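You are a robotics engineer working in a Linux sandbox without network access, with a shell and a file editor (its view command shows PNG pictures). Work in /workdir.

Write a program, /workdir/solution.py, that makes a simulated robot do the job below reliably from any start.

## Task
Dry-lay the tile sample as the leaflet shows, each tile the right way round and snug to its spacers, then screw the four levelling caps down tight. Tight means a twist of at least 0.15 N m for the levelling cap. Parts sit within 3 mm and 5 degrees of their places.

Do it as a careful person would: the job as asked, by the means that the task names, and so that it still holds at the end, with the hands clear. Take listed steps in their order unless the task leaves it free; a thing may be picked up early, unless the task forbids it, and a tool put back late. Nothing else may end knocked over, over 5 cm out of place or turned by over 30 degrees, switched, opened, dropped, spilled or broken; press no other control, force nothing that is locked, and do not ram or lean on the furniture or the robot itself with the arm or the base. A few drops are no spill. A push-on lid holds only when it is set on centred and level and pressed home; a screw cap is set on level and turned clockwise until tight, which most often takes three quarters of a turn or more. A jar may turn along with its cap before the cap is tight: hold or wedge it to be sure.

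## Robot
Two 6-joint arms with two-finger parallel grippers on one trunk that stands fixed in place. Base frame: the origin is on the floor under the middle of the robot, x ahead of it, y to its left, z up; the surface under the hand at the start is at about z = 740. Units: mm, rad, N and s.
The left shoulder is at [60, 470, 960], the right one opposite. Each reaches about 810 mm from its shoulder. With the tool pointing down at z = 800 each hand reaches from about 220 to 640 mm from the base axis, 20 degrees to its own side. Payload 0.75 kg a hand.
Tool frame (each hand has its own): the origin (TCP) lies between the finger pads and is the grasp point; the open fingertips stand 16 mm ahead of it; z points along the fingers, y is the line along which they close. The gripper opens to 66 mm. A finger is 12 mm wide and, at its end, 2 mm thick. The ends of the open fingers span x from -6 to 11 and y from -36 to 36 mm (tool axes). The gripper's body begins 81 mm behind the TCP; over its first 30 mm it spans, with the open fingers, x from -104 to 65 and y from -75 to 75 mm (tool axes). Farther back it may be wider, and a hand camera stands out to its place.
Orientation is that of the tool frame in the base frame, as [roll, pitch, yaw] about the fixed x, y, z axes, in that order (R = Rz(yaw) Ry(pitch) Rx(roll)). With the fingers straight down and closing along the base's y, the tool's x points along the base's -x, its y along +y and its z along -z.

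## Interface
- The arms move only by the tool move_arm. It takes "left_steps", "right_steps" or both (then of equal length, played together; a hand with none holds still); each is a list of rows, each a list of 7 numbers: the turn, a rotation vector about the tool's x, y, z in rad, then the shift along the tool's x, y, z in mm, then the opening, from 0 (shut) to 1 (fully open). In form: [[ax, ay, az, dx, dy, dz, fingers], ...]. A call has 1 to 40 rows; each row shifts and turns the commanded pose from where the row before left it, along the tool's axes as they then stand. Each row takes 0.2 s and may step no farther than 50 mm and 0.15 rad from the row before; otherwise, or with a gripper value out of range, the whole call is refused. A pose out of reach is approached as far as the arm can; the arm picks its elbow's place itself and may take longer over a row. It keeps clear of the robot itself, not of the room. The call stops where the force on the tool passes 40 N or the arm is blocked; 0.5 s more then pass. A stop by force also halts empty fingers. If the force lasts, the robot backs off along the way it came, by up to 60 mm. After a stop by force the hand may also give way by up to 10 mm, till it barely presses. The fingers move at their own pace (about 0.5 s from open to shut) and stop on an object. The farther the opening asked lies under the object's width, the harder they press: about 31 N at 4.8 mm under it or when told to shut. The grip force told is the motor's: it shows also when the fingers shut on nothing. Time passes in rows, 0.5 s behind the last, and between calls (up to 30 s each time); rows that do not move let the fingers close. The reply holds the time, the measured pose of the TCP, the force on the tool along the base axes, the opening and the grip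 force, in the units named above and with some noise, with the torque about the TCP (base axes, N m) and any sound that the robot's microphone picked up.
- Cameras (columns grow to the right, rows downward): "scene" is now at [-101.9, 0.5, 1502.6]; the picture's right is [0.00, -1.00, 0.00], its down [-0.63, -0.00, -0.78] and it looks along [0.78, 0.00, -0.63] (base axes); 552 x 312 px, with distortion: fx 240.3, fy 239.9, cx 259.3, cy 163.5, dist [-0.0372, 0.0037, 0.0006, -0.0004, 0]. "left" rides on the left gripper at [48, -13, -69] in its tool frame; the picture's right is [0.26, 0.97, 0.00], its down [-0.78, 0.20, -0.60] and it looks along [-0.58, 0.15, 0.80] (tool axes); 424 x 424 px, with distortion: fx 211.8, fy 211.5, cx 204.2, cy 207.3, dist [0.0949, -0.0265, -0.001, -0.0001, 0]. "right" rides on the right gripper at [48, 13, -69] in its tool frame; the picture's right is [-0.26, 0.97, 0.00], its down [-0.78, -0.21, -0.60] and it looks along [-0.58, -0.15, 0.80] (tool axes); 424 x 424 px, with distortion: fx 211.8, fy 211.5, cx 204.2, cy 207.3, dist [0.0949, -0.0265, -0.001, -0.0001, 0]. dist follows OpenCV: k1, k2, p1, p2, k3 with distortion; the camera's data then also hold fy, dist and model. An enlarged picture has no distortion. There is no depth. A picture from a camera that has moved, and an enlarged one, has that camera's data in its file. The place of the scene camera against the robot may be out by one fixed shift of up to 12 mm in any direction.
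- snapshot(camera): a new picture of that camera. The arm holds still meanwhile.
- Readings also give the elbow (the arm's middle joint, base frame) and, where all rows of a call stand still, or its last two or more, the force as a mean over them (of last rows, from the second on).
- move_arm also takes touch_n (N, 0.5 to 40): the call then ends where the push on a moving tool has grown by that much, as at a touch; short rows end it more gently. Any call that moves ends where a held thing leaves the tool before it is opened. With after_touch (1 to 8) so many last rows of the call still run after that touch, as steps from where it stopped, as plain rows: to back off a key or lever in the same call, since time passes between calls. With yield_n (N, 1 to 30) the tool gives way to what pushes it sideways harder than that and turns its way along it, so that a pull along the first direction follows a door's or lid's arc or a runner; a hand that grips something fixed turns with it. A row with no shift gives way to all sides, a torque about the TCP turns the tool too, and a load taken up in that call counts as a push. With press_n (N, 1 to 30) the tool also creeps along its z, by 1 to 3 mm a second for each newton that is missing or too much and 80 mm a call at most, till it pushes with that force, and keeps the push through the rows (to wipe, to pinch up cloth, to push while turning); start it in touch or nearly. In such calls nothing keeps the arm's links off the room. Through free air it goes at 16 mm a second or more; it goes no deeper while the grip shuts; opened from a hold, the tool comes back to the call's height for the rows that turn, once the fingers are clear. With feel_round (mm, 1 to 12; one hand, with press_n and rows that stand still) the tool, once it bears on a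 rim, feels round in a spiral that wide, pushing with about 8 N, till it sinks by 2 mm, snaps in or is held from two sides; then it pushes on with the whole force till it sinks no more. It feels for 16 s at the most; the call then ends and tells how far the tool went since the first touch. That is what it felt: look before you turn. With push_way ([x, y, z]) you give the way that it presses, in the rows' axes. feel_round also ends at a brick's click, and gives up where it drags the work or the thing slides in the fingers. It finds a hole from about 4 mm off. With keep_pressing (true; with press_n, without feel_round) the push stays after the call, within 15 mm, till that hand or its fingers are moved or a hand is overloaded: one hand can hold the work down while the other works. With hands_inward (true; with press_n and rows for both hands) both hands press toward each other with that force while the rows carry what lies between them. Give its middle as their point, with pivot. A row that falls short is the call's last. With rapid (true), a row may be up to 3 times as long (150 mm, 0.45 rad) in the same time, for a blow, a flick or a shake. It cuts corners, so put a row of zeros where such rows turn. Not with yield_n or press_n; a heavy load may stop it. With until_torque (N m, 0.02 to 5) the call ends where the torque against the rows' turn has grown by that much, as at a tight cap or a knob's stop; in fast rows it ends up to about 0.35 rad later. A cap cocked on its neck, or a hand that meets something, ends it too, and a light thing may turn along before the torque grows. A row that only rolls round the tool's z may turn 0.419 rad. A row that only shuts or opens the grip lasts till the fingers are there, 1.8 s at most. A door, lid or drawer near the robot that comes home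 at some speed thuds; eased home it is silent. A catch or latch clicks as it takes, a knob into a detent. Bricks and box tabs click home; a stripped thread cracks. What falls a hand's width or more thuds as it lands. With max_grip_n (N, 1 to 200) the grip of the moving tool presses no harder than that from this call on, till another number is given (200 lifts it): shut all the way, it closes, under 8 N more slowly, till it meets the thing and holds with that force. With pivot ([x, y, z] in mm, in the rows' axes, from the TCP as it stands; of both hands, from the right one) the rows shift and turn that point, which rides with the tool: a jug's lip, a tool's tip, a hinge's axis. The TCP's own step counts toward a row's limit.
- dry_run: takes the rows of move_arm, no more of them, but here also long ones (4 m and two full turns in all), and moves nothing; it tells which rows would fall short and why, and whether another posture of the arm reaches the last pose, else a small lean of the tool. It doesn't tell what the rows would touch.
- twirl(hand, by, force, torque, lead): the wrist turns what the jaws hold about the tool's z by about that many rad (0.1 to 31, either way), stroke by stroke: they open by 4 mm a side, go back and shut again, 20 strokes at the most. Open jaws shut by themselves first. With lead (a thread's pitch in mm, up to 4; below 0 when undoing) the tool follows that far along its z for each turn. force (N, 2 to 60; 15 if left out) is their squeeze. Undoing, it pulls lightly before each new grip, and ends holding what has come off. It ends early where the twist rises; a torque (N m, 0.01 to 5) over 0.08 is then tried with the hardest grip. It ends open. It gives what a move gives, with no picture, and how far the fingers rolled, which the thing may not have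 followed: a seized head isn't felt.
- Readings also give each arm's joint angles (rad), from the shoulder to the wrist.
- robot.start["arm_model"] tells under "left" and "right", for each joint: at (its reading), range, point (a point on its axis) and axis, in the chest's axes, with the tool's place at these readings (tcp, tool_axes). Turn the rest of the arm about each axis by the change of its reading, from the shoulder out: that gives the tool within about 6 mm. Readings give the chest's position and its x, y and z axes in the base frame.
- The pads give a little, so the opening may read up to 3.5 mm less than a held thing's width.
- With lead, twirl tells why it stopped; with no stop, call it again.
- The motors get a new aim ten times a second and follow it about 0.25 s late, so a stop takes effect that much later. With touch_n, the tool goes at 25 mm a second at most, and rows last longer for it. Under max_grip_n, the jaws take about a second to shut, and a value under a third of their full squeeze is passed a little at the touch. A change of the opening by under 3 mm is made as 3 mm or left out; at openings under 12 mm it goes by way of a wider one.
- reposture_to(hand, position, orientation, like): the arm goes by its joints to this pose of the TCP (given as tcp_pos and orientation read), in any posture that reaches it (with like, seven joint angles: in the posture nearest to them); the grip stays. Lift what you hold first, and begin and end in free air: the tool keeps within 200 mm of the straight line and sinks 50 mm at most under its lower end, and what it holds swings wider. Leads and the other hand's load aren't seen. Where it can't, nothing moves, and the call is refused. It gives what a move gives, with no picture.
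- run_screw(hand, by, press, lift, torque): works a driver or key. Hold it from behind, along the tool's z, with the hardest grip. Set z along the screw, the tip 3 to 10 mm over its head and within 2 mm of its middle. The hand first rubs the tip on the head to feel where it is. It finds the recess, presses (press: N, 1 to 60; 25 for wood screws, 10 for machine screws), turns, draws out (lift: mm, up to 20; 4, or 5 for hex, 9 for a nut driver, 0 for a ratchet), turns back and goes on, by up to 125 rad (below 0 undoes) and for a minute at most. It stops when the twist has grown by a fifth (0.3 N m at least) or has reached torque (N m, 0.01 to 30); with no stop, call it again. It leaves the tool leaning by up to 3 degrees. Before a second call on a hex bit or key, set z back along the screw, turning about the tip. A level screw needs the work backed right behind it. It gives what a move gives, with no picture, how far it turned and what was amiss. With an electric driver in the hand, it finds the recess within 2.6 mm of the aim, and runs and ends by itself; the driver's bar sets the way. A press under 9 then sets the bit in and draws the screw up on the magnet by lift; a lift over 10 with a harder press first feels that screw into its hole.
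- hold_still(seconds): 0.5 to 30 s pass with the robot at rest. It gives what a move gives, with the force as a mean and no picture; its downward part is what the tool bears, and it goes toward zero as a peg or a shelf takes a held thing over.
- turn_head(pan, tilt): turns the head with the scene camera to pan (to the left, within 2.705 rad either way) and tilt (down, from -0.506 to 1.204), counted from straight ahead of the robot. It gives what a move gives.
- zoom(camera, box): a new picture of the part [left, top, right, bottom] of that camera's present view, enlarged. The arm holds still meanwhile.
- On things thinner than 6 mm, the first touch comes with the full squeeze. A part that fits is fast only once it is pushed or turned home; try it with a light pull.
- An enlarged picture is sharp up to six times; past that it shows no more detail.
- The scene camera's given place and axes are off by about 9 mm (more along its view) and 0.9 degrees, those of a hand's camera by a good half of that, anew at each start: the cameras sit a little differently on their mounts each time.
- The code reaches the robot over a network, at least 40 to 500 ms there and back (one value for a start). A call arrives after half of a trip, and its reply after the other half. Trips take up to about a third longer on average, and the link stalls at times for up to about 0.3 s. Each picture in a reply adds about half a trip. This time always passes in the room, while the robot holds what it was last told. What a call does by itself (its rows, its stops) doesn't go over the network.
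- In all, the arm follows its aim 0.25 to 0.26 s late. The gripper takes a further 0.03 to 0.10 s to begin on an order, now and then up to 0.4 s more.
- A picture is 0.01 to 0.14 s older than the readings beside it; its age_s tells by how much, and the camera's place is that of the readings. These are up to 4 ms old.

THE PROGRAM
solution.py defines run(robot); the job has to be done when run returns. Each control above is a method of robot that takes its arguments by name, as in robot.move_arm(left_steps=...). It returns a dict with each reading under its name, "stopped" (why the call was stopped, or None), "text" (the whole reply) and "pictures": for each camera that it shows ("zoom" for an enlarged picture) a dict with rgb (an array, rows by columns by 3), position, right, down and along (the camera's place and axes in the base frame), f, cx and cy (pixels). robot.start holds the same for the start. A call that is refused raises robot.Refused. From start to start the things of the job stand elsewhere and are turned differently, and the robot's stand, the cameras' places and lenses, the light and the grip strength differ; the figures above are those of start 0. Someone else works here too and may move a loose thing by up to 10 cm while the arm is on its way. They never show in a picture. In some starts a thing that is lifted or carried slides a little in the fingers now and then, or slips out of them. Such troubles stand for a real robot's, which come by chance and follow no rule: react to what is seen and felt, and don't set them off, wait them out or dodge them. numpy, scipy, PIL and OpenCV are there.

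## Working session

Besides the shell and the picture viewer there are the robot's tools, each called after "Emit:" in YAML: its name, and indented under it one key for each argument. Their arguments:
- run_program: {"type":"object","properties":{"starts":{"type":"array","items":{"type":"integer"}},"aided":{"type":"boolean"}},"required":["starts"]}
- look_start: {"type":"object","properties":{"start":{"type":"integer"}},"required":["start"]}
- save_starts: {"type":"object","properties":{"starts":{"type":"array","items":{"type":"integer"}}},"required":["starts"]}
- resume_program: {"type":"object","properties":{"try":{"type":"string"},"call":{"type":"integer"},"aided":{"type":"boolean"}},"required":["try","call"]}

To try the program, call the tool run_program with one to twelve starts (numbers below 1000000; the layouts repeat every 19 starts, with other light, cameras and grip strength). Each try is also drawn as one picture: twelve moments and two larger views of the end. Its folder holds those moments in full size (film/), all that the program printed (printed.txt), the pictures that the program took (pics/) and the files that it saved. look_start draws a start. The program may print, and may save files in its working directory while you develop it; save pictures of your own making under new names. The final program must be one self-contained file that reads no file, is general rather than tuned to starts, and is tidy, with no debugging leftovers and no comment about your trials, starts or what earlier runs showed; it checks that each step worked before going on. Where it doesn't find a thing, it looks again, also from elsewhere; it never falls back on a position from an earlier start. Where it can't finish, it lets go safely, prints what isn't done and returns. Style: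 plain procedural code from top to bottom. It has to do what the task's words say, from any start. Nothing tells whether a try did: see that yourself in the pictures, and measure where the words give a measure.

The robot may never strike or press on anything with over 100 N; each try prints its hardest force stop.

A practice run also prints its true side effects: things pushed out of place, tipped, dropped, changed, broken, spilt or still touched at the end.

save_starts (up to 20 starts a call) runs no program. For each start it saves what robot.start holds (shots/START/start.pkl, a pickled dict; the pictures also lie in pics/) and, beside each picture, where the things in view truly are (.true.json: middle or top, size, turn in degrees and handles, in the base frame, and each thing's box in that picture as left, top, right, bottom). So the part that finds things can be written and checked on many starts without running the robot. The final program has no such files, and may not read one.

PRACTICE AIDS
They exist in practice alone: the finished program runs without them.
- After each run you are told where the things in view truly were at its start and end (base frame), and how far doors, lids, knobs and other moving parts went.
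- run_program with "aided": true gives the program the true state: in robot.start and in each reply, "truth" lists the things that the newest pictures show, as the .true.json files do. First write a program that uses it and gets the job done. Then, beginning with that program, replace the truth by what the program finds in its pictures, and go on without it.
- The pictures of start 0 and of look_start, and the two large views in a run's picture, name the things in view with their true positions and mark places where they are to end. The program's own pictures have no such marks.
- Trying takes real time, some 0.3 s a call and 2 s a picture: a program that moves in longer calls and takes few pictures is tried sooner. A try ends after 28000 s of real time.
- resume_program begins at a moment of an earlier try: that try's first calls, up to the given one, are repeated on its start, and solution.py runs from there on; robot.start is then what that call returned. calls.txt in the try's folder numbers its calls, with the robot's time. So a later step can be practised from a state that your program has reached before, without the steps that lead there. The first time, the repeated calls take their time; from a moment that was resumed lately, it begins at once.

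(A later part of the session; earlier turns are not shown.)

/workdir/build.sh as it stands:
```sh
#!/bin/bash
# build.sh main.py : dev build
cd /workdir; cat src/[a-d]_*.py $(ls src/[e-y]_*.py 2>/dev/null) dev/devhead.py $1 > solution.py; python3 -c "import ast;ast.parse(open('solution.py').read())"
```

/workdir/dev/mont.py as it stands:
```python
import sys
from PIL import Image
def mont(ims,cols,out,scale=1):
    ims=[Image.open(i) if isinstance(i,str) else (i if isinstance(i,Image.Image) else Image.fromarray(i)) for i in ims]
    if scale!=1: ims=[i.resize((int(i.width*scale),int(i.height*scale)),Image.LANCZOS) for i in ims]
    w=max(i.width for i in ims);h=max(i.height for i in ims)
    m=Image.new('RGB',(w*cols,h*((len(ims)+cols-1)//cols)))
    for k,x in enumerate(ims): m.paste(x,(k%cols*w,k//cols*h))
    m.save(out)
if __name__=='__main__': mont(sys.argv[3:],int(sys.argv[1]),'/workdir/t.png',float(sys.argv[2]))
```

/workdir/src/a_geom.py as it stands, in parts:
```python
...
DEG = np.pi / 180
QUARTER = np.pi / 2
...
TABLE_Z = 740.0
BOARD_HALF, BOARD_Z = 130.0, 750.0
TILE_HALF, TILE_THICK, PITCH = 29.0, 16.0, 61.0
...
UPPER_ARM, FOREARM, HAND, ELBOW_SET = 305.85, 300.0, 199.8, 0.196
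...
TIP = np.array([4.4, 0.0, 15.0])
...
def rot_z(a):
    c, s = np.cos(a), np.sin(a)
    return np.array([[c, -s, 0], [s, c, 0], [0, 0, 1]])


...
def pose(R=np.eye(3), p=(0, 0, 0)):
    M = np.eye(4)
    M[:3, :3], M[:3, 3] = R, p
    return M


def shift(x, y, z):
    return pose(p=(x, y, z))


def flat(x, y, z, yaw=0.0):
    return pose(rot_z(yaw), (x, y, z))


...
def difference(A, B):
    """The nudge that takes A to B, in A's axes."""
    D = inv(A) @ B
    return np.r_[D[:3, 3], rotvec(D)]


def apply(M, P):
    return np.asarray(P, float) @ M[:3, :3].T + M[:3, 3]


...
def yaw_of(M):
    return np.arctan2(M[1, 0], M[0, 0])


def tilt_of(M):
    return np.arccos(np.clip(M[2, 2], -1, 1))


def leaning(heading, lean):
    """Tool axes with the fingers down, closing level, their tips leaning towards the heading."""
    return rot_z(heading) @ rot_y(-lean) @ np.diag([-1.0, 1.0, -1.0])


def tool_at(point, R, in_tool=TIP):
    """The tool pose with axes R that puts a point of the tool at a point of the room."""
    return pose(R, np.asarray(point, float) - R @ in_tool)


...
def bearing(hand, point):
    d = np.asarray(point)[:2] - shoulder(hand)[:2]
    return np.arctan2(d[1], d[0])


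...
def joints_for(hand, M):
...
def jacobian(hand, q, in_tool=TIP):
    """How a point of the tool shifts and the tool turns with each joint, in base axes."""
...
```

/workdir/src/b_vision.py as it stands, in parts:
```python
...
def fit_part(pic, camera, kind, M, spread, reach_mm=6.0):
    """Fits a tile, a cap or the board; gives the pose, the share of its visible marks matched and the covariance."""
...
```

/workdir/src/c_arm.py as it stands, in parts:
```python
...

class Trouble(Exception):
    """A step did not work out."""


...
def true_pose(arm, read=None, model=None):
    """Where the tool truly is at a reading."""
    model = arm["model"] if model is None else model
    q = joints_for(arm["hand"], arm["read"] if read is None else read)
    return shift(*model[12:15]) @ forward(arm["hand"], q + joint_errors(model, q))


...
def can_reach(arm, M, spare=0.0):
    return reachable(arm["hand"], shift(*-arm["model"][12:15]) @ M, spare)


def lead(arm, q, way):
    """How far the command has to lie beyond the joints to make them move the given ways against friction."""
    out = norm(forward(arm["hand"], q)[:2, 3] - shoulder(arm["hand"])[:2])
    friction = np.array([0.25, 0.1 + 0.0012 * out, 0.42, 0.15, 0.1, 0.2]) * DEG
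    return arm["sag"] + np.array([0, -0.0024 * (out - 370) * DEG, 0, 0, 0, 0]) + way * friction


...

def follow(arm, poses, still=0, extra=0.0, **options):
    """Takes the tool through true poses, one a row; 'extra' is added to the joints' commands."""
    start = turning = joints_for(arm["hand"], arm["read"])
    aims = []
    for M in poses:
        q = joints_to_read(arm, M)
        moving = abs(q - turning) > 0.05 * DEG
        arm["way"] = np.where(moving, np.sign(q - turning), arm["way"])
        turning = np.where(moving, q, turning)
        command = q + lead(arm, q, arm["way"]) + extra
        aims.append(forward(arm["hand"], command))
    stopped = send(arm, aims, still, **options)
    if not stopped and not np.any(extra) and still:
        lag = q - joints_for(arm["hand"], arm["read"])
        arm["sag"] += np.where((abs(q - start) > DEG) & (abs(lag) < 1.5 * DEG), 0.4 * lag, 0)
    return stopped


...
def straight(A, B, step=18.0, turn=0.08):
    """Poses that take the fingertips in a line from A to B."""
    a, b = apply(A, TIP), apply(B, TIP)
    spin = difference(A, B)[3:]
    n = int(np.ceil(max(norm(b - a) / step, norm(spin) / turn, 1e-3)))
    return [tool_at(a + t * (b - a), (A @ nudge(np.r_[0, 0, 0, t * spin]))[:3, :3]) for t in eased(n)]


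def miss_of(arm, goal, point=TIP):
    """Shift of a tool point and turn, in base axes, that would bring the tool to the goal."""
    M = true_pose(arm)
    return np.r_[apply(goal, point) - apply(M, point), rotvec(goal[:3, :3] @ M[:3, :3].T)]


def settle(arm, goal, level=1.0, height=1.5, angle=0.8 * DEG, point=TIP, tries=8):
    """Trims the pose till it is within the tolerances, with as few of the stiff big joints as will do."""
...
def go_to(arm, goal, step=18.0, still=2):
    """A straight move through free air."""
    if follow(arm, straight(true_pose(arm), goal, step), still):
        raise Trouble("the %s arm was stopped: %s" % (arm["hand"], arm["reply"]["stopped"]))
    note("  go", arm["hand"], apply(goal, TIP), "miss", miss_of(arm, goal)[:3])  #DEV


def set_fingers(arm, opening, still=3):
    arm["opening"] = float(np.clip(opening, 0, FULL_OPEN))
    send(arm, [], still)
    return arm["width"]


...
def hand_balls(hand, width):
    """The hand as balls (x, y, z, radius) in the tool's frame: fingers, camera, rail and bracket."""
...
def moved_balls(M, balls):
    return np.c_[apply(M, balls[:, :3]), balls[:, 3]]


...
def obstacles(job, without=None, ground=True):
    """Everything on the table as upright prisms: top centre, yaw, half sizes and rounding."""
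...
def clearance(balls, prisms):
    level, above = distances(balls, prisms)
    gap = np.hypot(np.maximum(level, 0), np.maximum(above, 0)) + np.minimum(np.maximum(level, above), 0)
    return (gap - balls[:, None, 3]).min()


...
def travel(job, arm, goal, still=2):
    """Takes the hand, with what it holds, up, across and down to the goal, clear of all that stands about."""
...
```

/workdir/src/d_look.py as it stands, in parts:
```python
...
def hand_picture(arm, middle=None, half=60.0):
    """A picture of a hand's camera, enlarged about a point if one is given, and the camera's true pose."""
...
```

View /workdir/t.png

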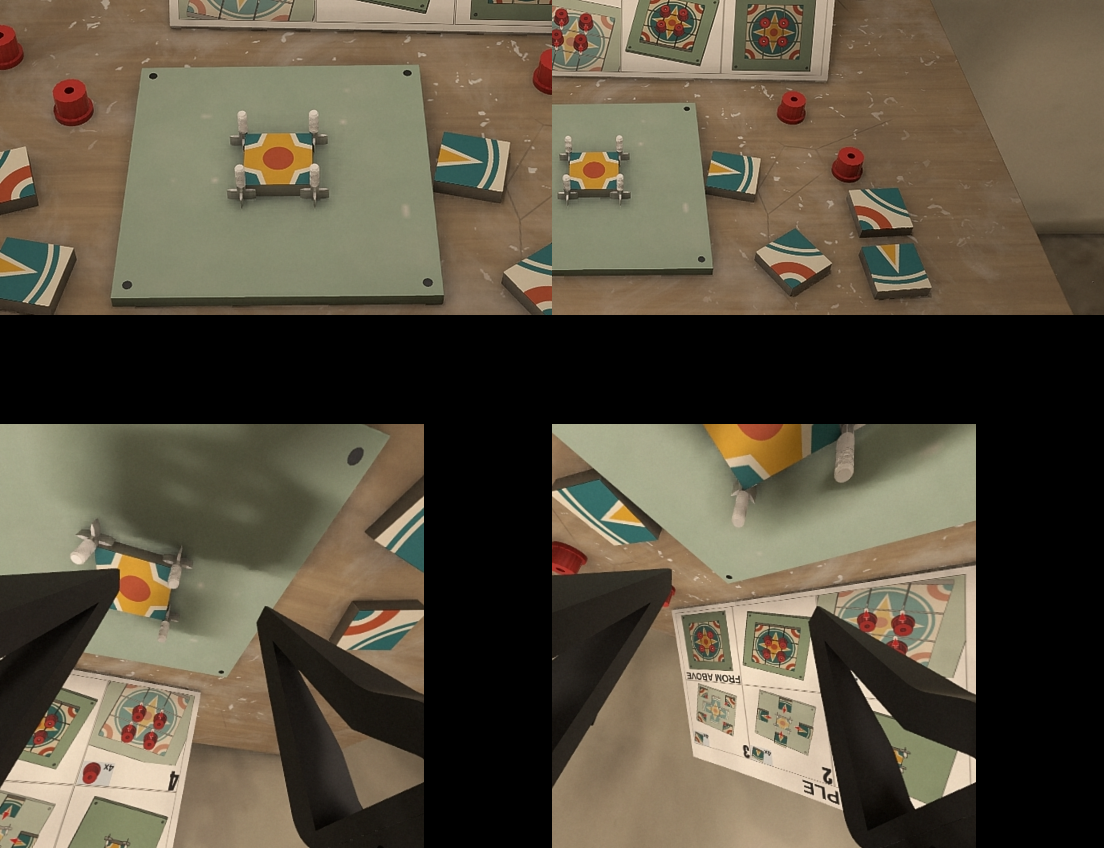

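```bash
cd /workdir; cat > dev/devhead.py <<'EOF'

import pickle, os, time
np.set_printoptions(precision=2, suppress=True, linewidth=220)
def note(*a): print(*a)
LOG = []
def save_job(job, name):
    d = {k: v for k, v in job.items() if k not in ("robot", "arms")}
    d["arms"] = {h: {k: v for k, v in a.items() if k != "robot"} for h, a in job["arms"].items()}
    pickle.dump(d, open(name + ".pkl", "wb"))
    pickle.dump(LOG, open("log.pkl", "wb"))
    print("saved", name, "at clock", max(a["reply"]["clock"] for a in job["arms"].values()))
def load_job(robot, path):
    job = pickle.load(open(path, "rb")); job["robot"] = robot
    for a in job["arms"].values(): a["robot"] = robot
    return job
_take_reply = take_reply
def take_reply(arm, reply):
    LOG.append((arm["hand"], arm["aim"].copy(), {k: v for k, v in reply.items() if k not in ("pictures", "truth")}))
    return _take_reply(arm, reply)
def state(arm, tag=""):
    r = arm["reply"]; h = arm["hand"]; M = true_pose(arm)
    print(tag, "t", r["clock"], "tip", apply(M, TIP), "F", np.array(r[h + "_force"]), "T", np.array(r[h + "_ft_torque"]), "w", r[h + "_grip_width"], r[h + "_finger_force"])
EOF
cat > dev/m2.py <<'EOF'
GRIP = np.array([4.4, 0, 9.0])
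LOW_TIP = np.array([9.4, 0, 15.0])
def tile_grip(M, k, lean, along=0.0, height=3.5):
    heading = yaw_of(M) + k * QUARTER
    G = tool_at(M[:3, 3] + along * rot_z(heading)[:, 0], leaning(heading, lean), GRIP)
    G[2, 3] += M[2, 3] - TILE_THICK + height - apply(G, [(9.4, 0, 15), (-0.6, 0, 15)])[:, 2].min()
    return G
def see(job, arm, part, doubt=4.0, tag=""):
    pic, camera = hand_picture(arm)
    M, share, cov = fit_part(pic, camera, part["kind"], part["pose"], (doubt, doubt, 3, 0.02, 0.02, 0.08), doubt + 2)
    print("see", tag, part["kind"], M[:3, 3], "yaw", round(yaw_of(M) / DEG, 2), "tilt", round(tilt_of(M) / DEG, 2), "share", round(share, 2), "sd", np.sqrt(np.diag(cov)) * [1, 1, 1, 57, 57, 57])
    if tag.startswith("b"):
        B, s, cov = fit_part(pic, camera, "centre", job["board"], (2, 2, 2, 0.01, 0.01, 0.01), 4)
        print("   board", difference(job["board"], B) * [1, 1, 1, 57, 57, 57], round(s, 2), "rel", (inv(B) @ M)[:3, 3], round(yaw_of(inv(B) @ M) / DEG, 2))
    return M
def run(robot):
    job = load_job(robot, "/workdir/runs/008_start0/cal.pkl")
    arm = job["arms"]["left"]
    part = min(job["parts"], key=lambda p: norm(p["pose"][:2, 3] - (422, 208)))
    k, lean = 1, 15 * DEG
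    G = tile_grip(part["pose"], k, lean)
    print(can_reach(arm, G), clearance(moved_balls(G, hand_balls("left", 66)), obstacles(job, part)))
    travel(job, arm, shift(0, 0, 45) @ G, still=3)
    M = see(job, arm, part)
    part["pose"] = flat(*M[:3, 3], yaw_of(M))
    G = tile_grip(part["pose"], k, lean)
    go_to(arm, shift(0, 0, 18) @ G, 8)
    settle(arm, shift(0, 0, 18) @ G)
    M = see(job, arm, part)
    go_to(arm, G, 5)
    settle(arm, G)
    M = see(job, arm, part); state(arm, "down")
    set_fingers(arm, 0, 4); state(arm, "shut")
    M = see(job, arm, part)
    part["in_tool"] = inv(true_pose(arm)) @ M
    go_to(arm, shift(0, 0, 40) @ G, 10); state(arm, "lifted")
    part["pose"] = true_pose(arm) @ part["in_tool"]
    M = see(job, arm, part)
    print("slip", difference(part["pose"], M) * [1, 1, 1, 57, 57, 57])
    part["in_tool"] = inv(true_pose(arm)) @ M
    arm["held"] = part
    S = job["board"] @ flat(0, 0, 0, np.pi) @ shift(PITCH + 22, 0, 0)
    P = S @ inv(part["in_tool"])
    print("place", can_reach(arm, P), joints_for("left", P) / DEG)
    save_job(job, "held")
EOF
./build.sh dev/m2.py
```

```text
(no output)
```

Emit:
resume_program:
  try: "008_start0"
  call: 43
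  aided: true

```text
start 0: the program ran to its end; ended at 141 s after 14 calls; force stops 0; side effects: ts edge0 is still touched; picture: runs/009_start0/film.png
truly, at the start (base frame, mm): edge tile middle [435.0, 218.0, 748.0], turned 168.0 degrees; corner tile middle [401.0, 310.0, 748.0], turned 108.0 degrees; edge tile middle [408.0, -304.0, 748.0], turned 94.0 degrees; corner tile middle [421.0, -198.0, 748.0], turned 124.0 degrees; edge tile middle [672.0, 394.0, 748.0], turned -53.0 degrees; corner tile middle [533.0, 260.0, 748.0], turned -163.0 degrees; edge tile middle [546.0, -146.0, 748.0], turned 166.0 degrees; corner tile middle [488.0, -306.0, 748.0], turned 93.0 degrees; levelling cap middle [700.0, 286.0, 754.0], turned -130.0 degrees; levelling cap middle [625.0, 209.0, 754.0], turned 114.0 degrees; levelling cap middle [558.0, -285.0, 754.0], turned 114.0 degrees; levelling cap middle [657.0, -233.0, 754.0], turned -34.0 degrees
truly, at the end (base frame, mm): edge tile middle [432.0, 218.0, 787.0], turned 168.0 degrees; corner tile middle [401.0, 310.0, 748.0], turned 108.0 degrees; edge tile middle [408.0, -304.0, 748.0], turned 94.0 degrees; corner tile middle [421.0, -198.0, 748.0], turned 124.0 degrees; edge tile middle [672.0, 394.0, 748.0], turned -53.0 degrees; corner tile middle [533.0, 260.0, 748.0], turned -163.0 degrees; edge tile middle [546.0, -146.0, 748.0], turned 166.0 degrees; corner tile middle [488.0, -306.0, 748.0], turned 93.0 degrees; levelling cap middle [700.0, 286.0, 754.0], turned -130.0 degrees; levelling cap middle [625.0, 209.0, 754.0], turned 114.0 degrees; levelling cap middle [558.0, -285.0, 754.0], turned 114.0 degrees; levelling cap middle [657.0, -233.0, 754.0], turned -34.0 degrees
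True 3.5
  travel left [424.22 208.51 789.79] miss [3.62 0.73 0.19] rows 16
see  edge [423.71 209.6  753.85] yaw -101.95 tilt 0.13 share 1.0 sd [0.1  0.66 0.99 0.74 0.51 0.28]
  go left [425.23 209.28 760.65] miss [1.13 0.64 1.22]
  settled 1 [-0.65  0.42 -0.26] [ 0.02 -0.2   0.01]
see  edge [423.88 209.63 753.54] yaw -101.93 tilt 0.13 share 1.0 sd [0.09 0.55 0.65 0.58 0.39 0.25]
  go left [425.23 209.28 742.65] miss [1.04 0.61 0.09]
  settled 3 [-0.43  0.15  0.81] [-0.05  0.5  -0.03]
see  edge [423.48 209.75 753.88] yaw -101.95 tilt 0.14 share 1.0 sd [0.09 0.53 0.46 0.46 0.3  0.25]
down t 135.6 tip [425.66 209.12 741.84] F [0.1 0.8 2.9] T [-0.02 -0.03 -0.08] w 66.0 0.0
shut t 138.0 tip [425.44 209.14 741.73] F [-1.8  1.8  3.2] T [ 0.01 -0.17 -0.04] w 57.3 31.0
see  edge [423.62 208.84 753.89] yaw -102.16 tilt 0.12 share 1.0 sd [0.09 0.54 0.46 0.47 0.31 0.26]
  go left [425.23 209.28 782.65] miss [ 2.16 -0.42  2.43]
lifted t 140.7 tip [423.08 209.7  780.22] F [-0.5 -0.1 -7.3] T [-0.03 -0.09  0.04] w 57.3 31.4
see  edge [421.38 209.15 792.04] yaw -102.11 tilt 0.51 share 1.0 sd [0.09 0.54 0.46 0.47 0.31 0.26]
slip [ 0.26  0.07 -0.36  0.08  0.01 -0.03]
place True [ 46.63  56.97  54.74  12.12  57.47 -49.07]
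saved held at clock 140.7
```

```bash
cd /workdir; tail -5 runs/009_start0/calls.txt; ls runs/009_start0/pics; python3 dev/mont.py 3 1 $(ls runs/009_start0/pics/*left.png | tail -5)
```

```text
53 136.0 s snapshot
54 138.0 s move_arm
55 138.3 s snapshot
56 140.7 s move_arm
57 141.1 s snapshot
065_left.json
065_left.png
068_left.json
068_left.png
074_left.json
074_left.png
076_left.json
076_left.png
079_left.json
079_left.png
```

View /workdir/t.png

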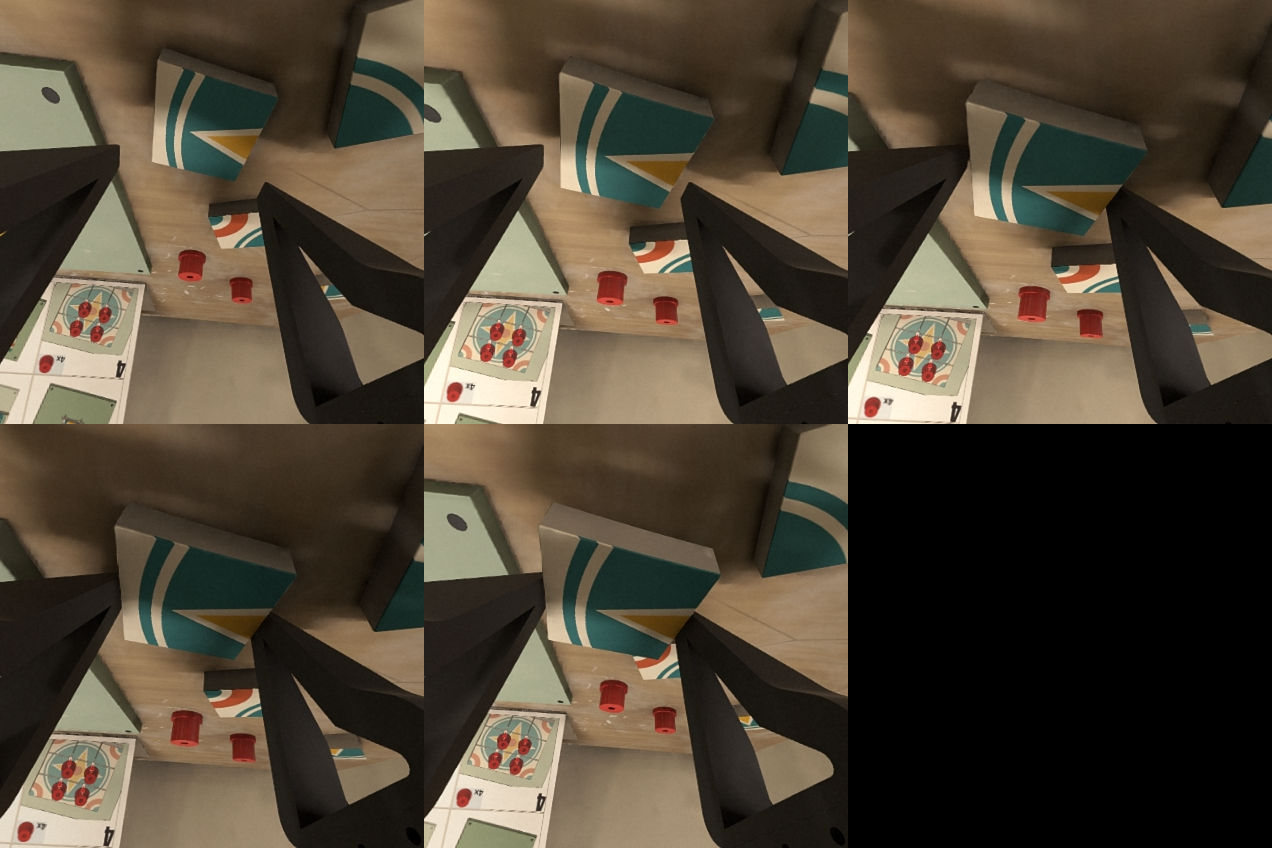

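```bash
cd /workdir; sed -i 's/BOARD_HALF, BOARD_Z = 130.0, 750.0/BOARD_HALF, BOARD_Z = 130.0, 752.0/' src/a_geom.py
python3 - <<'EOF'
s=open('/workdir/dev/m2.py').read()
open('/workdir/dev/common.py','w').write(s[:s.index('def run(')])
EOF
cat dev/common.py > dev/m3.py; cat >> dev/m3.py <<'EOF'
def run(robot):
    job = load_job(robot, "/workdir/runs/009_start0/held.pkl")
    job["board"][2, 3] += 2
    for a in job["arms"].values(): a["model"][14] += 2
    job["head fix"] = shift(0, 0, 2) @ job["head fix"]
    arm = job["arms"]["left"]; part = arm["held"]
    S = job["board"] @ flat(0, 0, 0, np.pi) @ shift(PITCH + 26, 0, 0)
    P = S @ inv(part["in_tool"])
    print("clear", clearance(moved_balls(P, hand_balls("left", 66)), obstacles(job, part)))
    travel(job, arm, shift(0, 0, 12) @ P, still=3)
    settle(arm, shift(0, 0, 12) @ P)
    part["pose"] = true_pose(arm) @ part["in_tool"]
    M = see(job, arm, part, tag="b hover"); state(arm)
    go_to(arm, shift(0, 0, -2) @ P, 4); state(arm, "down")
    part["pose"] = true_pose(arm) @ part["in_tool"]
    M = see(job, arm, part, tag="b down")
    set_fingers(arm, 66, 3); state(arm, "open")
    go_to(arm, shift(0, 0, 35) @ P, 8)
    arm["held"] = None
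    part["pose"] = S
    part["pose"] = see(job, arm, part, tag="b released")
    save_job(job, "down")
    # top drag
    lean = 30 * DEG
    R = leaning(bearing("left", S[:3, 3]), lean)
    D = tool_at(part["pose"][:3, 3], R, LOW_TIP)
    arm["opening"] = 36
    travel(job, arm, shift(0, 0, 10) @ D, still=3)
    settle(arm, shift(0, 0, 10) @ D)
    part["pose"] = see(job, arm, part, tag="b over"); state(arm)
    for d in (3, 0, -3, -6, -10, -14, -18):
        follow(arm, [shift(0, 0, d) @ D], still=3); state(arm, "press %d" % d)
    part["pose"] = see(job, arm, part, tag="b pressed")
    for x in (4, 8, 12):
        follow(arm, [shift(x - 2, 0, -18) @ D, shift(x, 0, -18) @ D], still=3); state(arm, "drag %d" % x)
        part["pose"] = see(job, arm, part, tag="b dragged")
    go_to(arm, shift(12, 0, 15) @ D, 8)
    part["pose"] = see(job, arm, part, tag="b lifted")
    save_job(job, "drag")
EOF
./build.sh dev/m3.py
```

```text
(no output)
```

Emit:
resume_program:
  try: "009_start0"
  call: 57
  aided: true

```text
start 0: the program ran to its end; ended at 187 s after 29 calls; force stops 0; side effects: ts edge0 is still touched; picture: runs/010_start0/film.png
truly, at the start (base frame, mm): edge tile middle [435.0, 218.0, 748.0], turned 168.0 degrees; corner tile middle [401.0, 310.0, 748.0], turned 108.0 degrees; edge tile middle [408.0, -304.0, 748.0], turned 94.0 degrees; corner tile middle [421.0, -198.0, 748.0], turned 124.0 degrees; edge tile middle [672.0, 394.0, 748.0], turned -53.0 degrees; corner tile middle [533.0, 260.0, 748.0], turned -163.0 degrees; edge tile middle [546.0, -146.0, 748.0], turned 166.0 degrees; corner tile middle [488.0, -306.0, 748.0], turned 93.0 degrees; levelling cap middle [700.0, 286.0, 754.0], turned -130.0 degrees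; levelling cap middle [625.0, 209.0, 754.0], turned 114.0 degrees; levelling cap middle [558.0, -285.0, 754.0], turned 114.0 degrees; levelling cap middle [657.0, -233.0, 754.0], turned -34.0 degrees
truly, at the end (base frame, mm): edge tile middle [461.0, 18.0, 760.0], turned 90.0 degrees; corner tile middle [401.0, 310.0, 748.0], turned 108.0 degrees; edge tile middle [408.0, -304.0, 748.0], turned 94.0 degrees; corner tile middle [421.0, -198.0, 748.0], turned 124.0 degrees; edge tile middle [672.0, 394.0, 748.0], turned -53.0 degrees; corner tile middle [533.0, 260.0, 748.0], turned -163.0 degrees; edge tile middle [546.0, -146.0, 748.0], turned 166.0 degrees; corner tile middle [488.0, -306.0, 748.0], turned 93.0 degrees; levelling cap middle [700.0, 286.0, 754.0], turned -130.0 degrees; levelling cap middle [558.0, -285.0, 754.0], turned 114.0 degrees; levelling cap middle [657.0, -233.0, 754.0], turned -34.0 degrees; leaflet middle [823.0, -85.0, 873.0], turned -93.0 degrees
 -0.18  0.04 -0.04  0.01] 0.88 rel [-86.48  -1.89  -0.38] 179.97
saved down at clock 159.3
  travel left [445.86   5.66 779.87] miss [-0.59 -0.21 -0.62] rows 13
  settled 0 [-0.59 -0.21 -0.62] [0.   0.34 0.38]
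see b over edge [443.15   9.76 767.92] yaw 179.89 tilt 0.06 share 1.0 sd [0.34 0.45 0.54 0.42 0.35 0.35]
   board [-0.26  0.48 -0.18  0.01  0.03  0.18] 0.19 rel [-86.12  -0.77   0.04] 179.91
 t 163.8 tip [446.45   5.87 780.48] F [ 1.1 -0.1  3.1] T [0.1  0.06 0.07] w 36.0 0.0
press 3 t 166.1 tip [447.08   4.59 775.68] F [-5.4  5.5  3. ] T [ 0.08  0.08 -0.06] w 36.0 0.1
press 0 t 167.7 tip [445.27   5.44 771.63] F [1.1 0.1 3.2] T [0.07 0.05 0.02] w 36.0 0.0
press -3 t 169.4 tip [446.21   4.14 771.17] F [-8.   7.1  4.6] T [-0.08  0.03  0.  ] w 36.0 0.1
press -6 t 171.1 tip [447.33   3.55 771.03] F [0.3 0.  7.9] T [ 0.07  0.19 -0.07] w 36.1 0.5
press -10 t 172.8 tip [448.05   2.65 771.22] F [-3.6  3.5 11.1] T [ 0.05  0.18 -0.09] w 36.0 0.0
press -14 t 174.4 tip [449.36   1.55 771.  ] F [-8.7  9.6 17.4] T [0.02 0.1  0.01] w 36.0 0.1
press -18 t 176.0 tip [451.71  -0.54 770.91] F [-8.9 10.3 20.6] T [-0.09  0.13 -0.14] w 36.0 0.1
see b pressed edge [448.08   4.82 768.17] yaw -179.62 tilt 0.09 share 1.0 sd [0.43 0.53 0.52 0.39 0.48 0.41]
   board [ 0.11 -0.01 -0.37  0.02 -0.03  0.2 ] 0.18 rel [-81.55  -5.17   0.58] -179.62
drag 4 t 178.5 tip [455.82  -4.88 771.04] F [-10.8  10.6  21.4] T [ 0.01 -0.01  0.04] w 36.0 0.1
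see b dragged edge [451.85   0.46 768.2 ] yaw -179.7 tilt 0.15 share 1.0 sd [0.42 0.54 0.52 0.39 0.47 0.41]
   board [-0.22  0.22  0.17  0.2  -0.15  0.19] 0.17 rel [-77.45  -9.79   0.27] -179.69
drag 8 t 181.0 tip [457.41  -6.48 771.06] F [-12.2  12.7  25.2] T [-0.01  0.12 -0.02] w 36.0 0.0
see b dragged edge [453.74  -1.02 768.26] yaw -179.76 tilt 0.14 share 1.0 sd [0.42 0.53 0.51 0.39 0.47 0.41]
   board [-0.05  1.22  0.54  0.12 -0.18  0.18] 0.24 rel [-75.74 -12.28  -0.02] -179.74
drag 12 t 183.4 tip [460.21  -8.69 771.3 ] F [-14.2  12.2  26.9] T [-0.04  0.04  0.04] w 36.0 0.1
see b dragged edge [456.63  -3.53 768.35] yaw -179.94 tilt 0.16 share 1.0 sd [0.42 0.53 0.51 0.39 0.47 0.41]
   board [ 0.23  1.01  0.5   0.13 -0.07  0.14] 0.26 rel [-73.11 -14.62  -0.02] -179.88
  go left [457.86   5.66 784.87] miss [ 3.73  1.67 13.83]
see b lifted edge [452.84   6.76 765.02] yaw 174.76 tilt 0.26 share 0.17 sd [1.71 1.65 1.86 1.07 1.11 2.3 ]
   board [-0.25  0.6  -0.08  0.01 -0.07  0.15] 0.23 rel [-76.44  -3.91  -2.8 ] 174.81
saved drag at clock 185.9
```

```bash
cd /workdir; head -20 runs/010_start0/printed.txt; cat > dev/k1.py <<'EOF'
import pickle,sys
exec(open('src/a_geom.py').read())
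np.set_printoptions(precision=2, suppress=True, linewidth=220)
rows=[]
for f in sys.argv[1:]:
  for hand,aim,r in pickle.load(open(f,'rb')):
    M=pose(Rotation.from_euler("xyz", r[hand + "_orientation"]).as_matrix(), r[hand + "_tcp_pos"])
    q=joints_for(hand,M); qa=joints_for(hand,aim)
    J=jacobian(hand,q,np.zeros(3)); J[:3]/=1000
    tau=J.T@np.r_[r[hand+"_force"],r[hand+"_ft_torque"]]
    print(r["clock"],(qa-q)/DEG,tau)
    rows.append(np.r_[qa-q,tau])
rows=np.array(rows)
for j in range(6):
    p=np.polyfit(rows[:,j],rows[:,6+j],1); print(j,p,np.std(np.polyval(p,rows[:,j])-rows[:,6+j]))
EOF
python3 dev/k1.py runs/009_start0/log.pkl runs/010_start0/log.pkl
```

```text
clear 2.607170958091001
  travel left [443.47   8.68 768.2 ] miss [ 2.45 -2.64  3.91] rows 19
  settled 4 [-0.36  0.51  1.33] [-0.63  0.09 -0.06]
see b hover edge [443.49   9.15 779.28] yaw 179.8 tilt 0.64 share 1.0 sd [0.09 0.54 0.46 0.47 0.31 0.26]
   board [ 0.14  0.73  0.27  0.06  0.08 -0.05] 0.41 rel [-86.18  -1.97  10.9 ] -179.94
 t 152.4 tip [443.83   8.18 766.87] F [-5.1  5.2 -0.4] T [0.05 0.07 0.  ] w 57.3 31.5
  go left [443.47   8.68 754.2 ] miss [ 0.33  0.6  -2.01]
down t 155.0 tip [443.14   8.08 756.21] F [-1.9  2.6  2.9] T [0.01 0.11 0.01] w 57.3 31.0
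see b down edge [443.03   9.16 768.25] yaw 179.73 tilt 0.3 share 1.0 sd [0.09 0.54 0.46 0.47 0.31 0.26]
   board [ 0.11  0.62  0.13  0.04  0.03 -0.06] 0.32 rel [-86.59  -1.85   0.07] 179.99
open t 157.0 tip [443.7    8.13 755.77] F [-0.7 -0.6  2.3] T [0.13 0.02 0.06] w 66.0 0.1
  go left [443.47   8.68 791.2 ] miss [-2.4   0.23 -1.96]
see b released edge [443.09   8.99 767.37] yaw 179.78 tilt 0.19 share 1.0 sd [0.12 0.59 0.83 0.68 0.46 0.26]
   board [ 0.04  0.57 -0.18  0.04 -0.04  0.01] 0.88 rel [-86.48  -1.89  -0.38] 179.97
saved down at clock 159.3
  travel left [445.86   5.66 779.87] miss [-0.59 -0.21 -0.62] rows 13
  settled 0 [-0.59 -0.21 -0.62] [0.   0.34 0.38]
see b over edge [443.15   9.76 767.92] yaw 179.89 tilt 0.06 share 1.0 sd [0.34 0.45 0.54 0.42 0.35 0.35]
   board [-0.26  0.48 -0.18  0.01  0.03  0.18] 0.19 rel [-86.12  -0.77   0.04] 179.91
 t 163.8 tip [446.45   5.87 780.48] F [ 1.1 -0.1  3.1] T [0.1  0.06 0.07] w 36.0 0.0
124.6 [-0.    0.57  0.19 -0.38  0.23  0.02] [-0.26 -1.4  -0.87 -0.13 -0.05  0.03]
127.2 [-0.37  0.18 -0.17 -0.8  -0.09  0.52] [-0.26 -0.04  1.99  0.03  1.23 -0.03]
128.7 [-0.28  0.18 -0.01 -1.15 -0.01  0.89] [-0.35 -0.04  1.73  0.04  1.   -0.01]
131.3 [ 0.05  0.25  0.76 -0.73 -0.34  0.45] [ 0.18 -1.34 -0.62 -0.03 -0.    0.01]
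132.7 [ 0.03  0.24  0.73 -1.28 -0.36  0.97] [ 0.4  -0.93 -0.91  0.05 -0.23  0.04]
134.2 [ 0.05  0.21  0.7  -0.84 -0.56  0.77] [-0.18 -0.84  0.   -0.04  0.15 -0.01]
135.6 [-0.    0.19  0.5  -0.11 -0.13 -0.04] [-0.25 -1.27 -0.56 -0.17 -0.03 -0.07]
138.0 [-0.01  0.17  0.55 -0.2  -0.25  0.21] [-0.19 -1.07  0.16 -0.14  0.28 -0.04]
140.7 [-0.44 -1.12 -0.55 -0.27  0.35 -0.15] [0.12 3.25 1.93 0.2  0.22 0.05]
146.6 [ 0.03 -0.23  0.66  0.23 -0.64 -0.63] [-0.1  -0.13  0.82 -0.09  0.88  0.06]
148.0 [ 0.02 -0.4   0.51  0.23 -0.73 -0.52] [-0.03  1.77  3.83 -0.15  2.86  0.01]
149.4 [-0.02 -0.27  0.41  0.1   0.07 -0.13] [-0.42 -0.86 -0.89 -0.05 -0.5  -0.04]
150.9 [-0.   -0.32  0.45  0.03 -0.6  -0.08] [ 0.66  1.72  3.59 -0.11  2.66 -0.07]
152.4 [-0.05 -0.33  0.22  0.13 -0.29 -0.14] [ 0.23  1.64  2.32 -0.05  1.53  0.01]
155.0 [-0.55 -0.02  1.07  0.29 -0.78 -0.61] [-0.18 -1.04  0.13  0.04  0.63  0.03]
157.0 [-0.39 -0.05  0.99 -0.15 -0.59 -0.12] [ 0.49 -1.26 -0.59  0.17  0.06  0.06]
159.3 [-0.37 -1.61  0.21 -0.01 -0.12  0.05] [-0.07  2.1   0.44 -0.06 -0.6  -0.05]
163.8 [ 0.15  0.08  0.68 -0.1  -0.15  0.13] [-0.53 -1.88 -1.23 -0.06 -0.31  0.05]
166.1 [ 0.1   0.18  0.1   0.18 -0.28 -0.22] [ 0.33 -0.36  1.7   0.02  1.19 -0.05]
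167.7 [ 0.06  0.27  0.63 -0.02 -0.35 -0.27] [-0.56 -1.95 -1.23 -0.08 -0.32  0.01]
169.4 [-0.44  0.33  0.19 -0.13 -0.7   0.02] [ 0.82 -0.92  2.01  0.2   1.41  0.04]
171.1 [-0.43  0.61  0.97  0.1  -0.49  0.13] [-0.07 -4.61 -2.61  0.02 -0.6  -0.02]
172.8 [-0.43  1.03  0.89  0.04 -0.44 -0.25] [ 0.34 -5.65 -1.96  0.07 -0.03 -0.03]
174.4 [-0.34  1.69  1.13 -0.38 -0.66  0.23] [ 0.14 -8.13 -1.52  0.08  0.67  0.04]
176.0 [-0.41  2.37  1.38  0.01 -0.36 -0.2 ] [  0.1  -10.07  -2.52   0.04   0.35  -0.04]
178.5 [-0.59  2.48  1.35 -0.29 -0.19 -0.18] [  0.67 -10.44  -2.45   0.12   0.49   0.03]
181.0 [-0.85  2.9   1.27 -0.32 -0.19 -0.13] [  0.53 -12.31  -2.94   0.16   0.63   0.03]
183.4 [-1.08  3.19  1.51 -0.23 -0.25 -0.31] [  1.6  -13.36  -3.4    0.34   0.54   0.06]
185.9 [-0.8  -0.58  1.17 -0.05  0.33 -0.29] [ 0.93 -2.29 -4.28  0.17 -2.35  0.  ]
0 [-55.99  -0.11] 0.3651823047492676
1 [-213.22   -0.91] 1.254600671661345
2 [-179.57    1.72] 1.336406822595661
3 [-2.75  0.01] 0.12034987659080786
4 [-95.99  -0.09] 0.8513519733093327
5 [-0.71  0.  ] 0.04014881420188154
```

```bash
cd /workdir; cat > dev/k2.py <<'EOF'
import pickle,sys
exec(open('src/a_geom.py').read())
np.set_printoptions(precision=2, suppress=True, linewidth=220)
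rows=[]
for f in sys.argv[1:]:
  for hand,aim,r in pickle.load(open(f,'rb')):
    M=pose(Rotation.from_euler("xyz", r[hand + "_orientation"]).as_matrix(), r[hand + "_tcp_pos"])
    q=joints_for(hand,M); qa=joints_for(hand,aim)
    J=jacobian(hand,q,np.array([0,0,-HAND])); J[:3]/=1000
    tau=J[:3,:3].T@np.array(r[hand+"_force"])
    ja=np.array(r[hand+"_joint angles"])
    print(r["clock"],(qa-q)/DEG,tau, np.array(r[hand+"_ft_torque"]), 'dpos', aim[:3,3]-M[:3,3], ja)
    rows.append(np.r_[qa-q,tau])
rows=np.array(rows)
for j in range(3):
    p=np.polyfit(rows[:,j],rows[:,6+j],1); print(j,p,np.std(np.polyval(p,rows[:,j])-rows[:,6+j]))
print(r["text"])
EOF
python3 dev/k2.py runs/009_start0/log.pkl runs/010_start0/log.pkl
```

```text
124.6 [-0.    0.57  0.19 -0.38  0.23  0.02] [-0.19 -1.3  -0.77] [0.1  0.03 0.06] dpos [-2.2   2.84 -5.27] [ 0.65  0.46  0.    1.85 -0.23  0.64  0.52]
127.2 [-0.37  0.18 -0.17 -0.8  -0.09  0.52] [-0.11 -1.26  0.77] [ 0.06  0.09 -0.02] dpos [ 3.4   2.86 -0.41] [ 0.64  0.54  0.    1.84 -0.25  0.58  0.54]
128.7 [-0.28  0.18 -0.01 -1.15 -0.01  0.89] [-0.19 -1.02  0.75] [-0.06  0.   -0.02] dpos [ 2.41  3.58 -1.01] [ 0.64  0.54  0.    1.83 -0.25  0.58  0.54]
131.3 [ 0.05  0.25  0.76 -0.73 -0.34  0.45] [ 0.2  -1.32 -0.6 ] [0.1  0.03 0.03] dpos [-3.66  3.5  -4.66] [ 0.65  0.58  0.    1.84 -0.27  0.54  0.56]
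132.7 [ 0.03  0.24  0.73 -1.28 -0.36  0.97] [ 0.39 -0.71 -0.69] [0.13 0.1  0.07] dpos [-2.57  4.06 -4.25] [ 0.65  0.58  0.    1.84 -0.27  0.54  0.56]
134.2 [ 0.05  0.21  0.7  -0.84 -0.56  0.77] [-0.15 -0.98 -0.13] [-0.08 -0.02 -0.03] dpos [-2.61  2.67 -3.95] [ 0.65  0.58  0.    1.84 -0.29  0.54  0.58]
135.6 [-0.    0.19  0.5  -0.11 -0.13 -0.04] [-0.29 -1.19 -0.48] [-0.02 -0.03 -0.08] dpos [-3.03  2.38 -3.46] [ 0.65  0.58  0.    1.84 -0.29  0.53  0.58]
138.0 [-0.01  0.17  0.55 -0.2  -0.25  0.21] [-0.15 -1.3  -0.06] [ 0.01 -0.17 -0.04] dpos [-2.83  2.38 -3.36] [ 0.65  0.58  0.    1.84 -0.29  0.53  0.58]
140.7 [-0.44 -1.12 -0.55 -0.27  0.35 -0.15] [0.16 2.99 1.66] [-0.03 -0.09  0.04] dpos [ 6.98  0.1  11.26] [ 0.65  0.49  0.    1.84 -0.24  0.63  0.53]
146.6 [ 0.03 -0.23  0.66  0.23 -0.64 -0.63] [-0.16 -1.02 -0.07] [0.13 0.03 0.05] dpos [-0.91 -0.28 -0.82] [ 0.8   1.    0.    0.9   0.15  1.11 -0.91]
148.0 [ 0.02 -0.4   0.51  0.23 -0.73 -0.52] [-0.42 -1.07  0.99] [-0.09  0.01  0.01] dpos [ 0.32 -1.34  1.8 ] [ 0.8   1.    0.    0.88  0.15  1.11 -0.91]
149.4 [-0.02 -0.27  0.41  0.1   0.07 -0.13] [-0.38 -0.36 -0.39] [-0.09 -0.02 -0.04] dpos [-1.09  0.99  0.54] [ 0.8   1.    0.    0.88  0.15  1.11 -0.91]
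150.9 [-0.   -0.32  0.45  0.03 -0.6  -0.08] [ 0.22 -0.91  0.96] [ 0.01 -0.1  -0.05] dpos [ 0.59 -0.53  1.13] [ 0.8   1.01  0.    0.88  0.15  1.13 -0.9 ]
152.4 [-0.05 -0.33  0.22  0.13 -0.29 -0.14] [0.04 0.11 0.8 ] [0.05 0.07 0.  ] dpos [ 0.79 -0.61  2.51] [ 0.8   1.01  0.    0.88  0.15  1.11 -0.9 ]
155.0 [-0.55 -0.02  1.07  0.29 -0.78 -0.61] [-0.25 -1.67 -0.49] [0.01 0.11 0.01] dpos [ 1.88  5.34 -5.08] [ 0.8   1.02  0.    0.9   0.16  1.09 -0.92]
157.0 [-0.39 -0.05  0.99 -0.15 -0.59 -0.12] [ 0.52 -1.31 -0.64] [0.13 0.02 0.06] dpos [ 1.38  5.24 -4.58] [ 0.8   1.02  0.    0.9   0.17  1.08 -0.92]
159.3 [-0.37 -1.61  0.21 -0.01 -0.12  0.05] [-0.03  2.69  1.03] [-0.11 -0.03 -0.05] dpos [ 5.43  0.13 15.8 ] [ 0.8   0.96  0.    0.89  0.15  1.15 -0.9 ]
163.8 [ 0.15  0.08  0.68 -0.1  -0.15  0.13] [-0.39 -1.56 -0.91] [0.1  0.06 0.07] dpos [-3.6   1.95 -4.66] [ 0.85  0.78  0.    1.36 -0.01  0.52 -0.12]
166.1 [ 0.1   0.18  0.1   0.18 -0.28 -0.22] [ 0.23 -1.55  0.51] [ 0.08  0.08 -0.06] dpos [-1.22 -0.68 -2.04] [ 0.85  0.8   0.    1.35 -0.01  0.51 -0.1 ]
167.7 [ 0.06  0.27  0.63 -0.02 -0.35 -0.27] [-0.45 -1.62 -0.91] [0.07 0.05 0.02] dpos [-2.78  2.31 -6.03] [ 0.85  0.8   0.    1.35 -0.01  0.5  -0.11]
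169.4 [-0.44  0.33  0.19 -0.13 -0.7   0.02] [ 0.7  -2.33  0.61] [-0.08  0.03  0.  ] dpos [ 3.54  3.2  -3.54] [ 0.85  0.81  0.    1.35 -0.01  0.5  -0.12]
171.1 [-0.43  0.61  0.97  0.1  -0.49  0.13] [-0.11 -4.01 -2.01] [ 0.07  0.19 -0.07] dpos [ -0.88   7.59 -11.3 ] [ 0.85  0.81  0.    1.35 -0.01  0.49 -0.11]
172.8 [-0.43  1.03  0.89  0.04 -0.44 -0.25] [ 0.21 -5.62 -1.94] [ 0.05  0.18 -0.09] dpos [ -1.55   8.46 -15.37] [ 0.85  0.81  0.    1.35 -0.01  0.49 -0.11]
174.4 [-0.34  1.69  1.13 -0.38 -0.66  0.23] [ 0.12 -8.81 -2.19] [0.02 0.1  0.01] dpos [ -3.75  10.6  -23.29] [ 0.85  0.81  0.    1.35 -0.    0.48 -0.12]
176.0 [-0.41  2.37  1.38  0.01 -0.36 -0.2 ] [ -0.03 -10.43  -2.88] [-0.09  0.13 -0.14] dpos [ -6.91  14.38 -32.33] [ 0.85  0.82  0.    1.34 -0.01  0.47 -0.1 ]
178.5 [-0.59  2.48  1.35 -0.29 -0.19 -0.18] [  0.59 -10.93  -2.94] [ 0.01 -0.01  0.04] dpos [ -5.62  16.44 -33.88] [ 0.85  0.83  0.    1.31  0.01  0.48 -0.12]
181.0 [-0.85  2.9   1.27 -0.32 -0.19 -0.13] [  0.41 -12.93  -3.56] [-0.01  0.12 -0.02] dpos [ -4.24  19.08 -38.02] [ 0.85  0.84  0.    1.3   0.01  0.48 -0.13]
183.4 [-1.08  3.19  1.51 -0.23 -0.25 -0.31] [  1.35 -13.9   -3.94] [-0.04  0.04  0.04] dpos [ -4.13  22.39 -42.56] [ 0.85  0.85  0.    1.27  0.01  0.5  -0.14]
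185.9 [-0.8  -0.58  1.17 -0.05  0.33 -0.29] [ 0.8   0.06 -1.94] [-0.11 -0.09  0.  ] dpos [ 2.2  10.24 -1.39] [ 0.84  0.83  0.    1.29  0.    0.55 -0.13]
0 [-50.98  -0.13] 0.29721421043308494
1 [-216.27   -1.28] 0.882873603588126
2 [-149.24    0.99] 0.6909276361707876
clock: 185.9
left_tcp_pos: [462.9, 16.8, 782.3]
left_orientation: [3.079, 0.463, 2.157]
left_force: [7.1, -10.3, -0.1]
left_mean force: [7.22, -9.81, 0.29]
left_ft_torque: [-0.11, -0.09, 0.0]
left_grip_width: 36.1
left_finger_force: 0.2
left_joint angles: [0.845, 0.829, 0.0, 1.295, 0.002, 0.55, -0.127]
left_elbow: [234.1, 275.0, 1118.9]
right_tcp_pos: [316.4, -462.8, 958.3]
right_orientation: [-3.11, -0.021, 3.068]
right_force: [0.5, -0.2, -0.2]
right_mean force: [0.78, 0.1, -0.21]
right_ft_torque: [-0.02, -0.01, -0.05]
right_grip_width: 66.0
right_finger_force: 0.1
right_joint angles: [0.051, -0.257, 0.0, 2.194, -0.03, 1.23, 0.133]
right_elbow: [41.1, -471.1, 1265.1]
left joints allow a turn about the tool's z of: [2.793, -3.142]
chest position: [-0.3, 0.1, 960.1]
chest axes: [[1.0, 0.0, 0.0], [0.0, 1.0, 0.0], [0.0, 0.0, 1.0]]
head pan, tilt: [0.0, 0.82]
```

```bash
cd /workdir; grep -n "159\.\|160\." runs/010_start0/calls.txt; python3 - <<'EOF'
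s=open('/workdir/src/c_arm.py').read()
s=s.replace('''def follow(arm, poses, still=0, extra=0.0, **options):
    """Takes the tool through true poses, one a row; 'extra' is added to the joints' commands."""''','''def follow(arm, poses, still=0, wrench=None, **options):
    """Takes the tool through true poses, one a row, while its tip exerts a wrench (N, N mm; base axes)."""''')
s=s.replace('''        command = q + lead(arm, q, arm["way"]) + extra
''','''        command = q + lead(arm, q, arm["way"])
        if wrench is not None:
            command += jacobian(arm["hand"], q).T @ wrench / STIFFNESS
''')
s=s.replace("if not stopped and not np.any(extra) and still:","if not stopped and wrench is None and still:")
s=s.replace('''

class Trouble''','''STIFFNESS = np.array([51, 216, 150, 30, 37, 10]) * 1000.0


class Trouble''',1)
open('/workdir/src/c_arm.py','w').write(s)
EOF
cat dev/common.py > dev/m4.py; cat >> dev/m4.py <<'EOF'
def plane_stiffness(arm):
    J = jacobian(arm["hand"], joints_for(arm["hand"], arm["read"]), LOW_TIP)[:3]
    return inv(J / STIFFNESS @ J.T)[:2, :2]
def run(robot):
    job = load_job(robot, "/workdir/runs/010_start0/down.pkl")
    arm = job["arms"]["left"]
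    part = min(job["parts"], key=lambda p: norm(p["pose"][:2, 3] - (445, 8)))
    slot = job["board"] @ flat(0, 0, 0, np.pi) @ shift(PITCH, 0, 0)
    lean = 30 * DEG
    R = leaning(bearing("left", slot[:3, 3]), lean)
    D = tool_at(part["pose"][:3, 3], R, LOW_TIP)
    arm["opening"] = 36
    travel(job, arm, shift(0, 0, 10) @ D, still=3)
    settle(arm, shift(0, 0, 10) @ D)
    M = see(job, arm, part, tag="b over"); state(arm)
    part["pose"] = M = flat(*M[:3, 3], yaw_of(M))
    D = tool_at(M[:3, 3], R, LOW_TIP)
    N = 4.0
    follow(arm, straight(true_pose(arm), D, 3), still=1, wrench=np.zeros(6)); state(arm, "touch")
    follow(arm, [D], still=2, wrench=np.array([0, 0, -N, 0, 0, 0])); state(arm, "press")
    M = see(job, arm, part, tag="b pressed")
    M = flat(*M[:3, 3], yaw_of(M))
    grip = inv(M) @ true_pose(arm)
    print(plane_stiffness(arm))
    pull = np.zeros(2)
    u = -slot[:2, 0]
    for out in np.arange(24, -5, -2.0):
        T = slot @ shift(out, 0, 0); T[2, 3] = M[2, 3]
        target = T @ grip
        follow(arm, [target], still=1, wrench=np.r_[0.4 * N * u + pull, -N, 0, 0, 0])
        miss = miss_of(arm, target, LOW_TIP)
        pull += 0.6 * plane_stiffness(arm) @ miss[:2]
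        pull *= min(1, 3 / norm(pull))
        now = inv(slot) @ true_pose(arm) @ inv(grip)
        print(out, "at", now[:3, 3], round(yaw_of(now) / DEG, 2), "pull", pull, "F", arm["reply"]["left_force"])
        if out in (14, 6):
            part["pose"] = true_pose(arm) @ inv(grip)
            print("   seen", (inv(slot) @ see(job, arm, part, tag="b"))[:3, 3])
    follow(arm, [true_pose(arm)], still=1, wrench=np.zeros(6)); state(arm, "eased")
    go_to(arm, shift(0, 0, 25) @ true_pose(arm), 6)
    set_fingers(arm, 66, 2)
    part["pose"] = slot
    part["pose"] = see(job, arm, part, tag="b lifted")
    hand_picture(arm, slot[:3, 3] + (29, 0, 0), 45)
    save_job(job, "drag")
EOF
./build.sh dev/m4.py
```

```text
67:67 159.3 s move_arm
68:68 159.6 s snapshot
```

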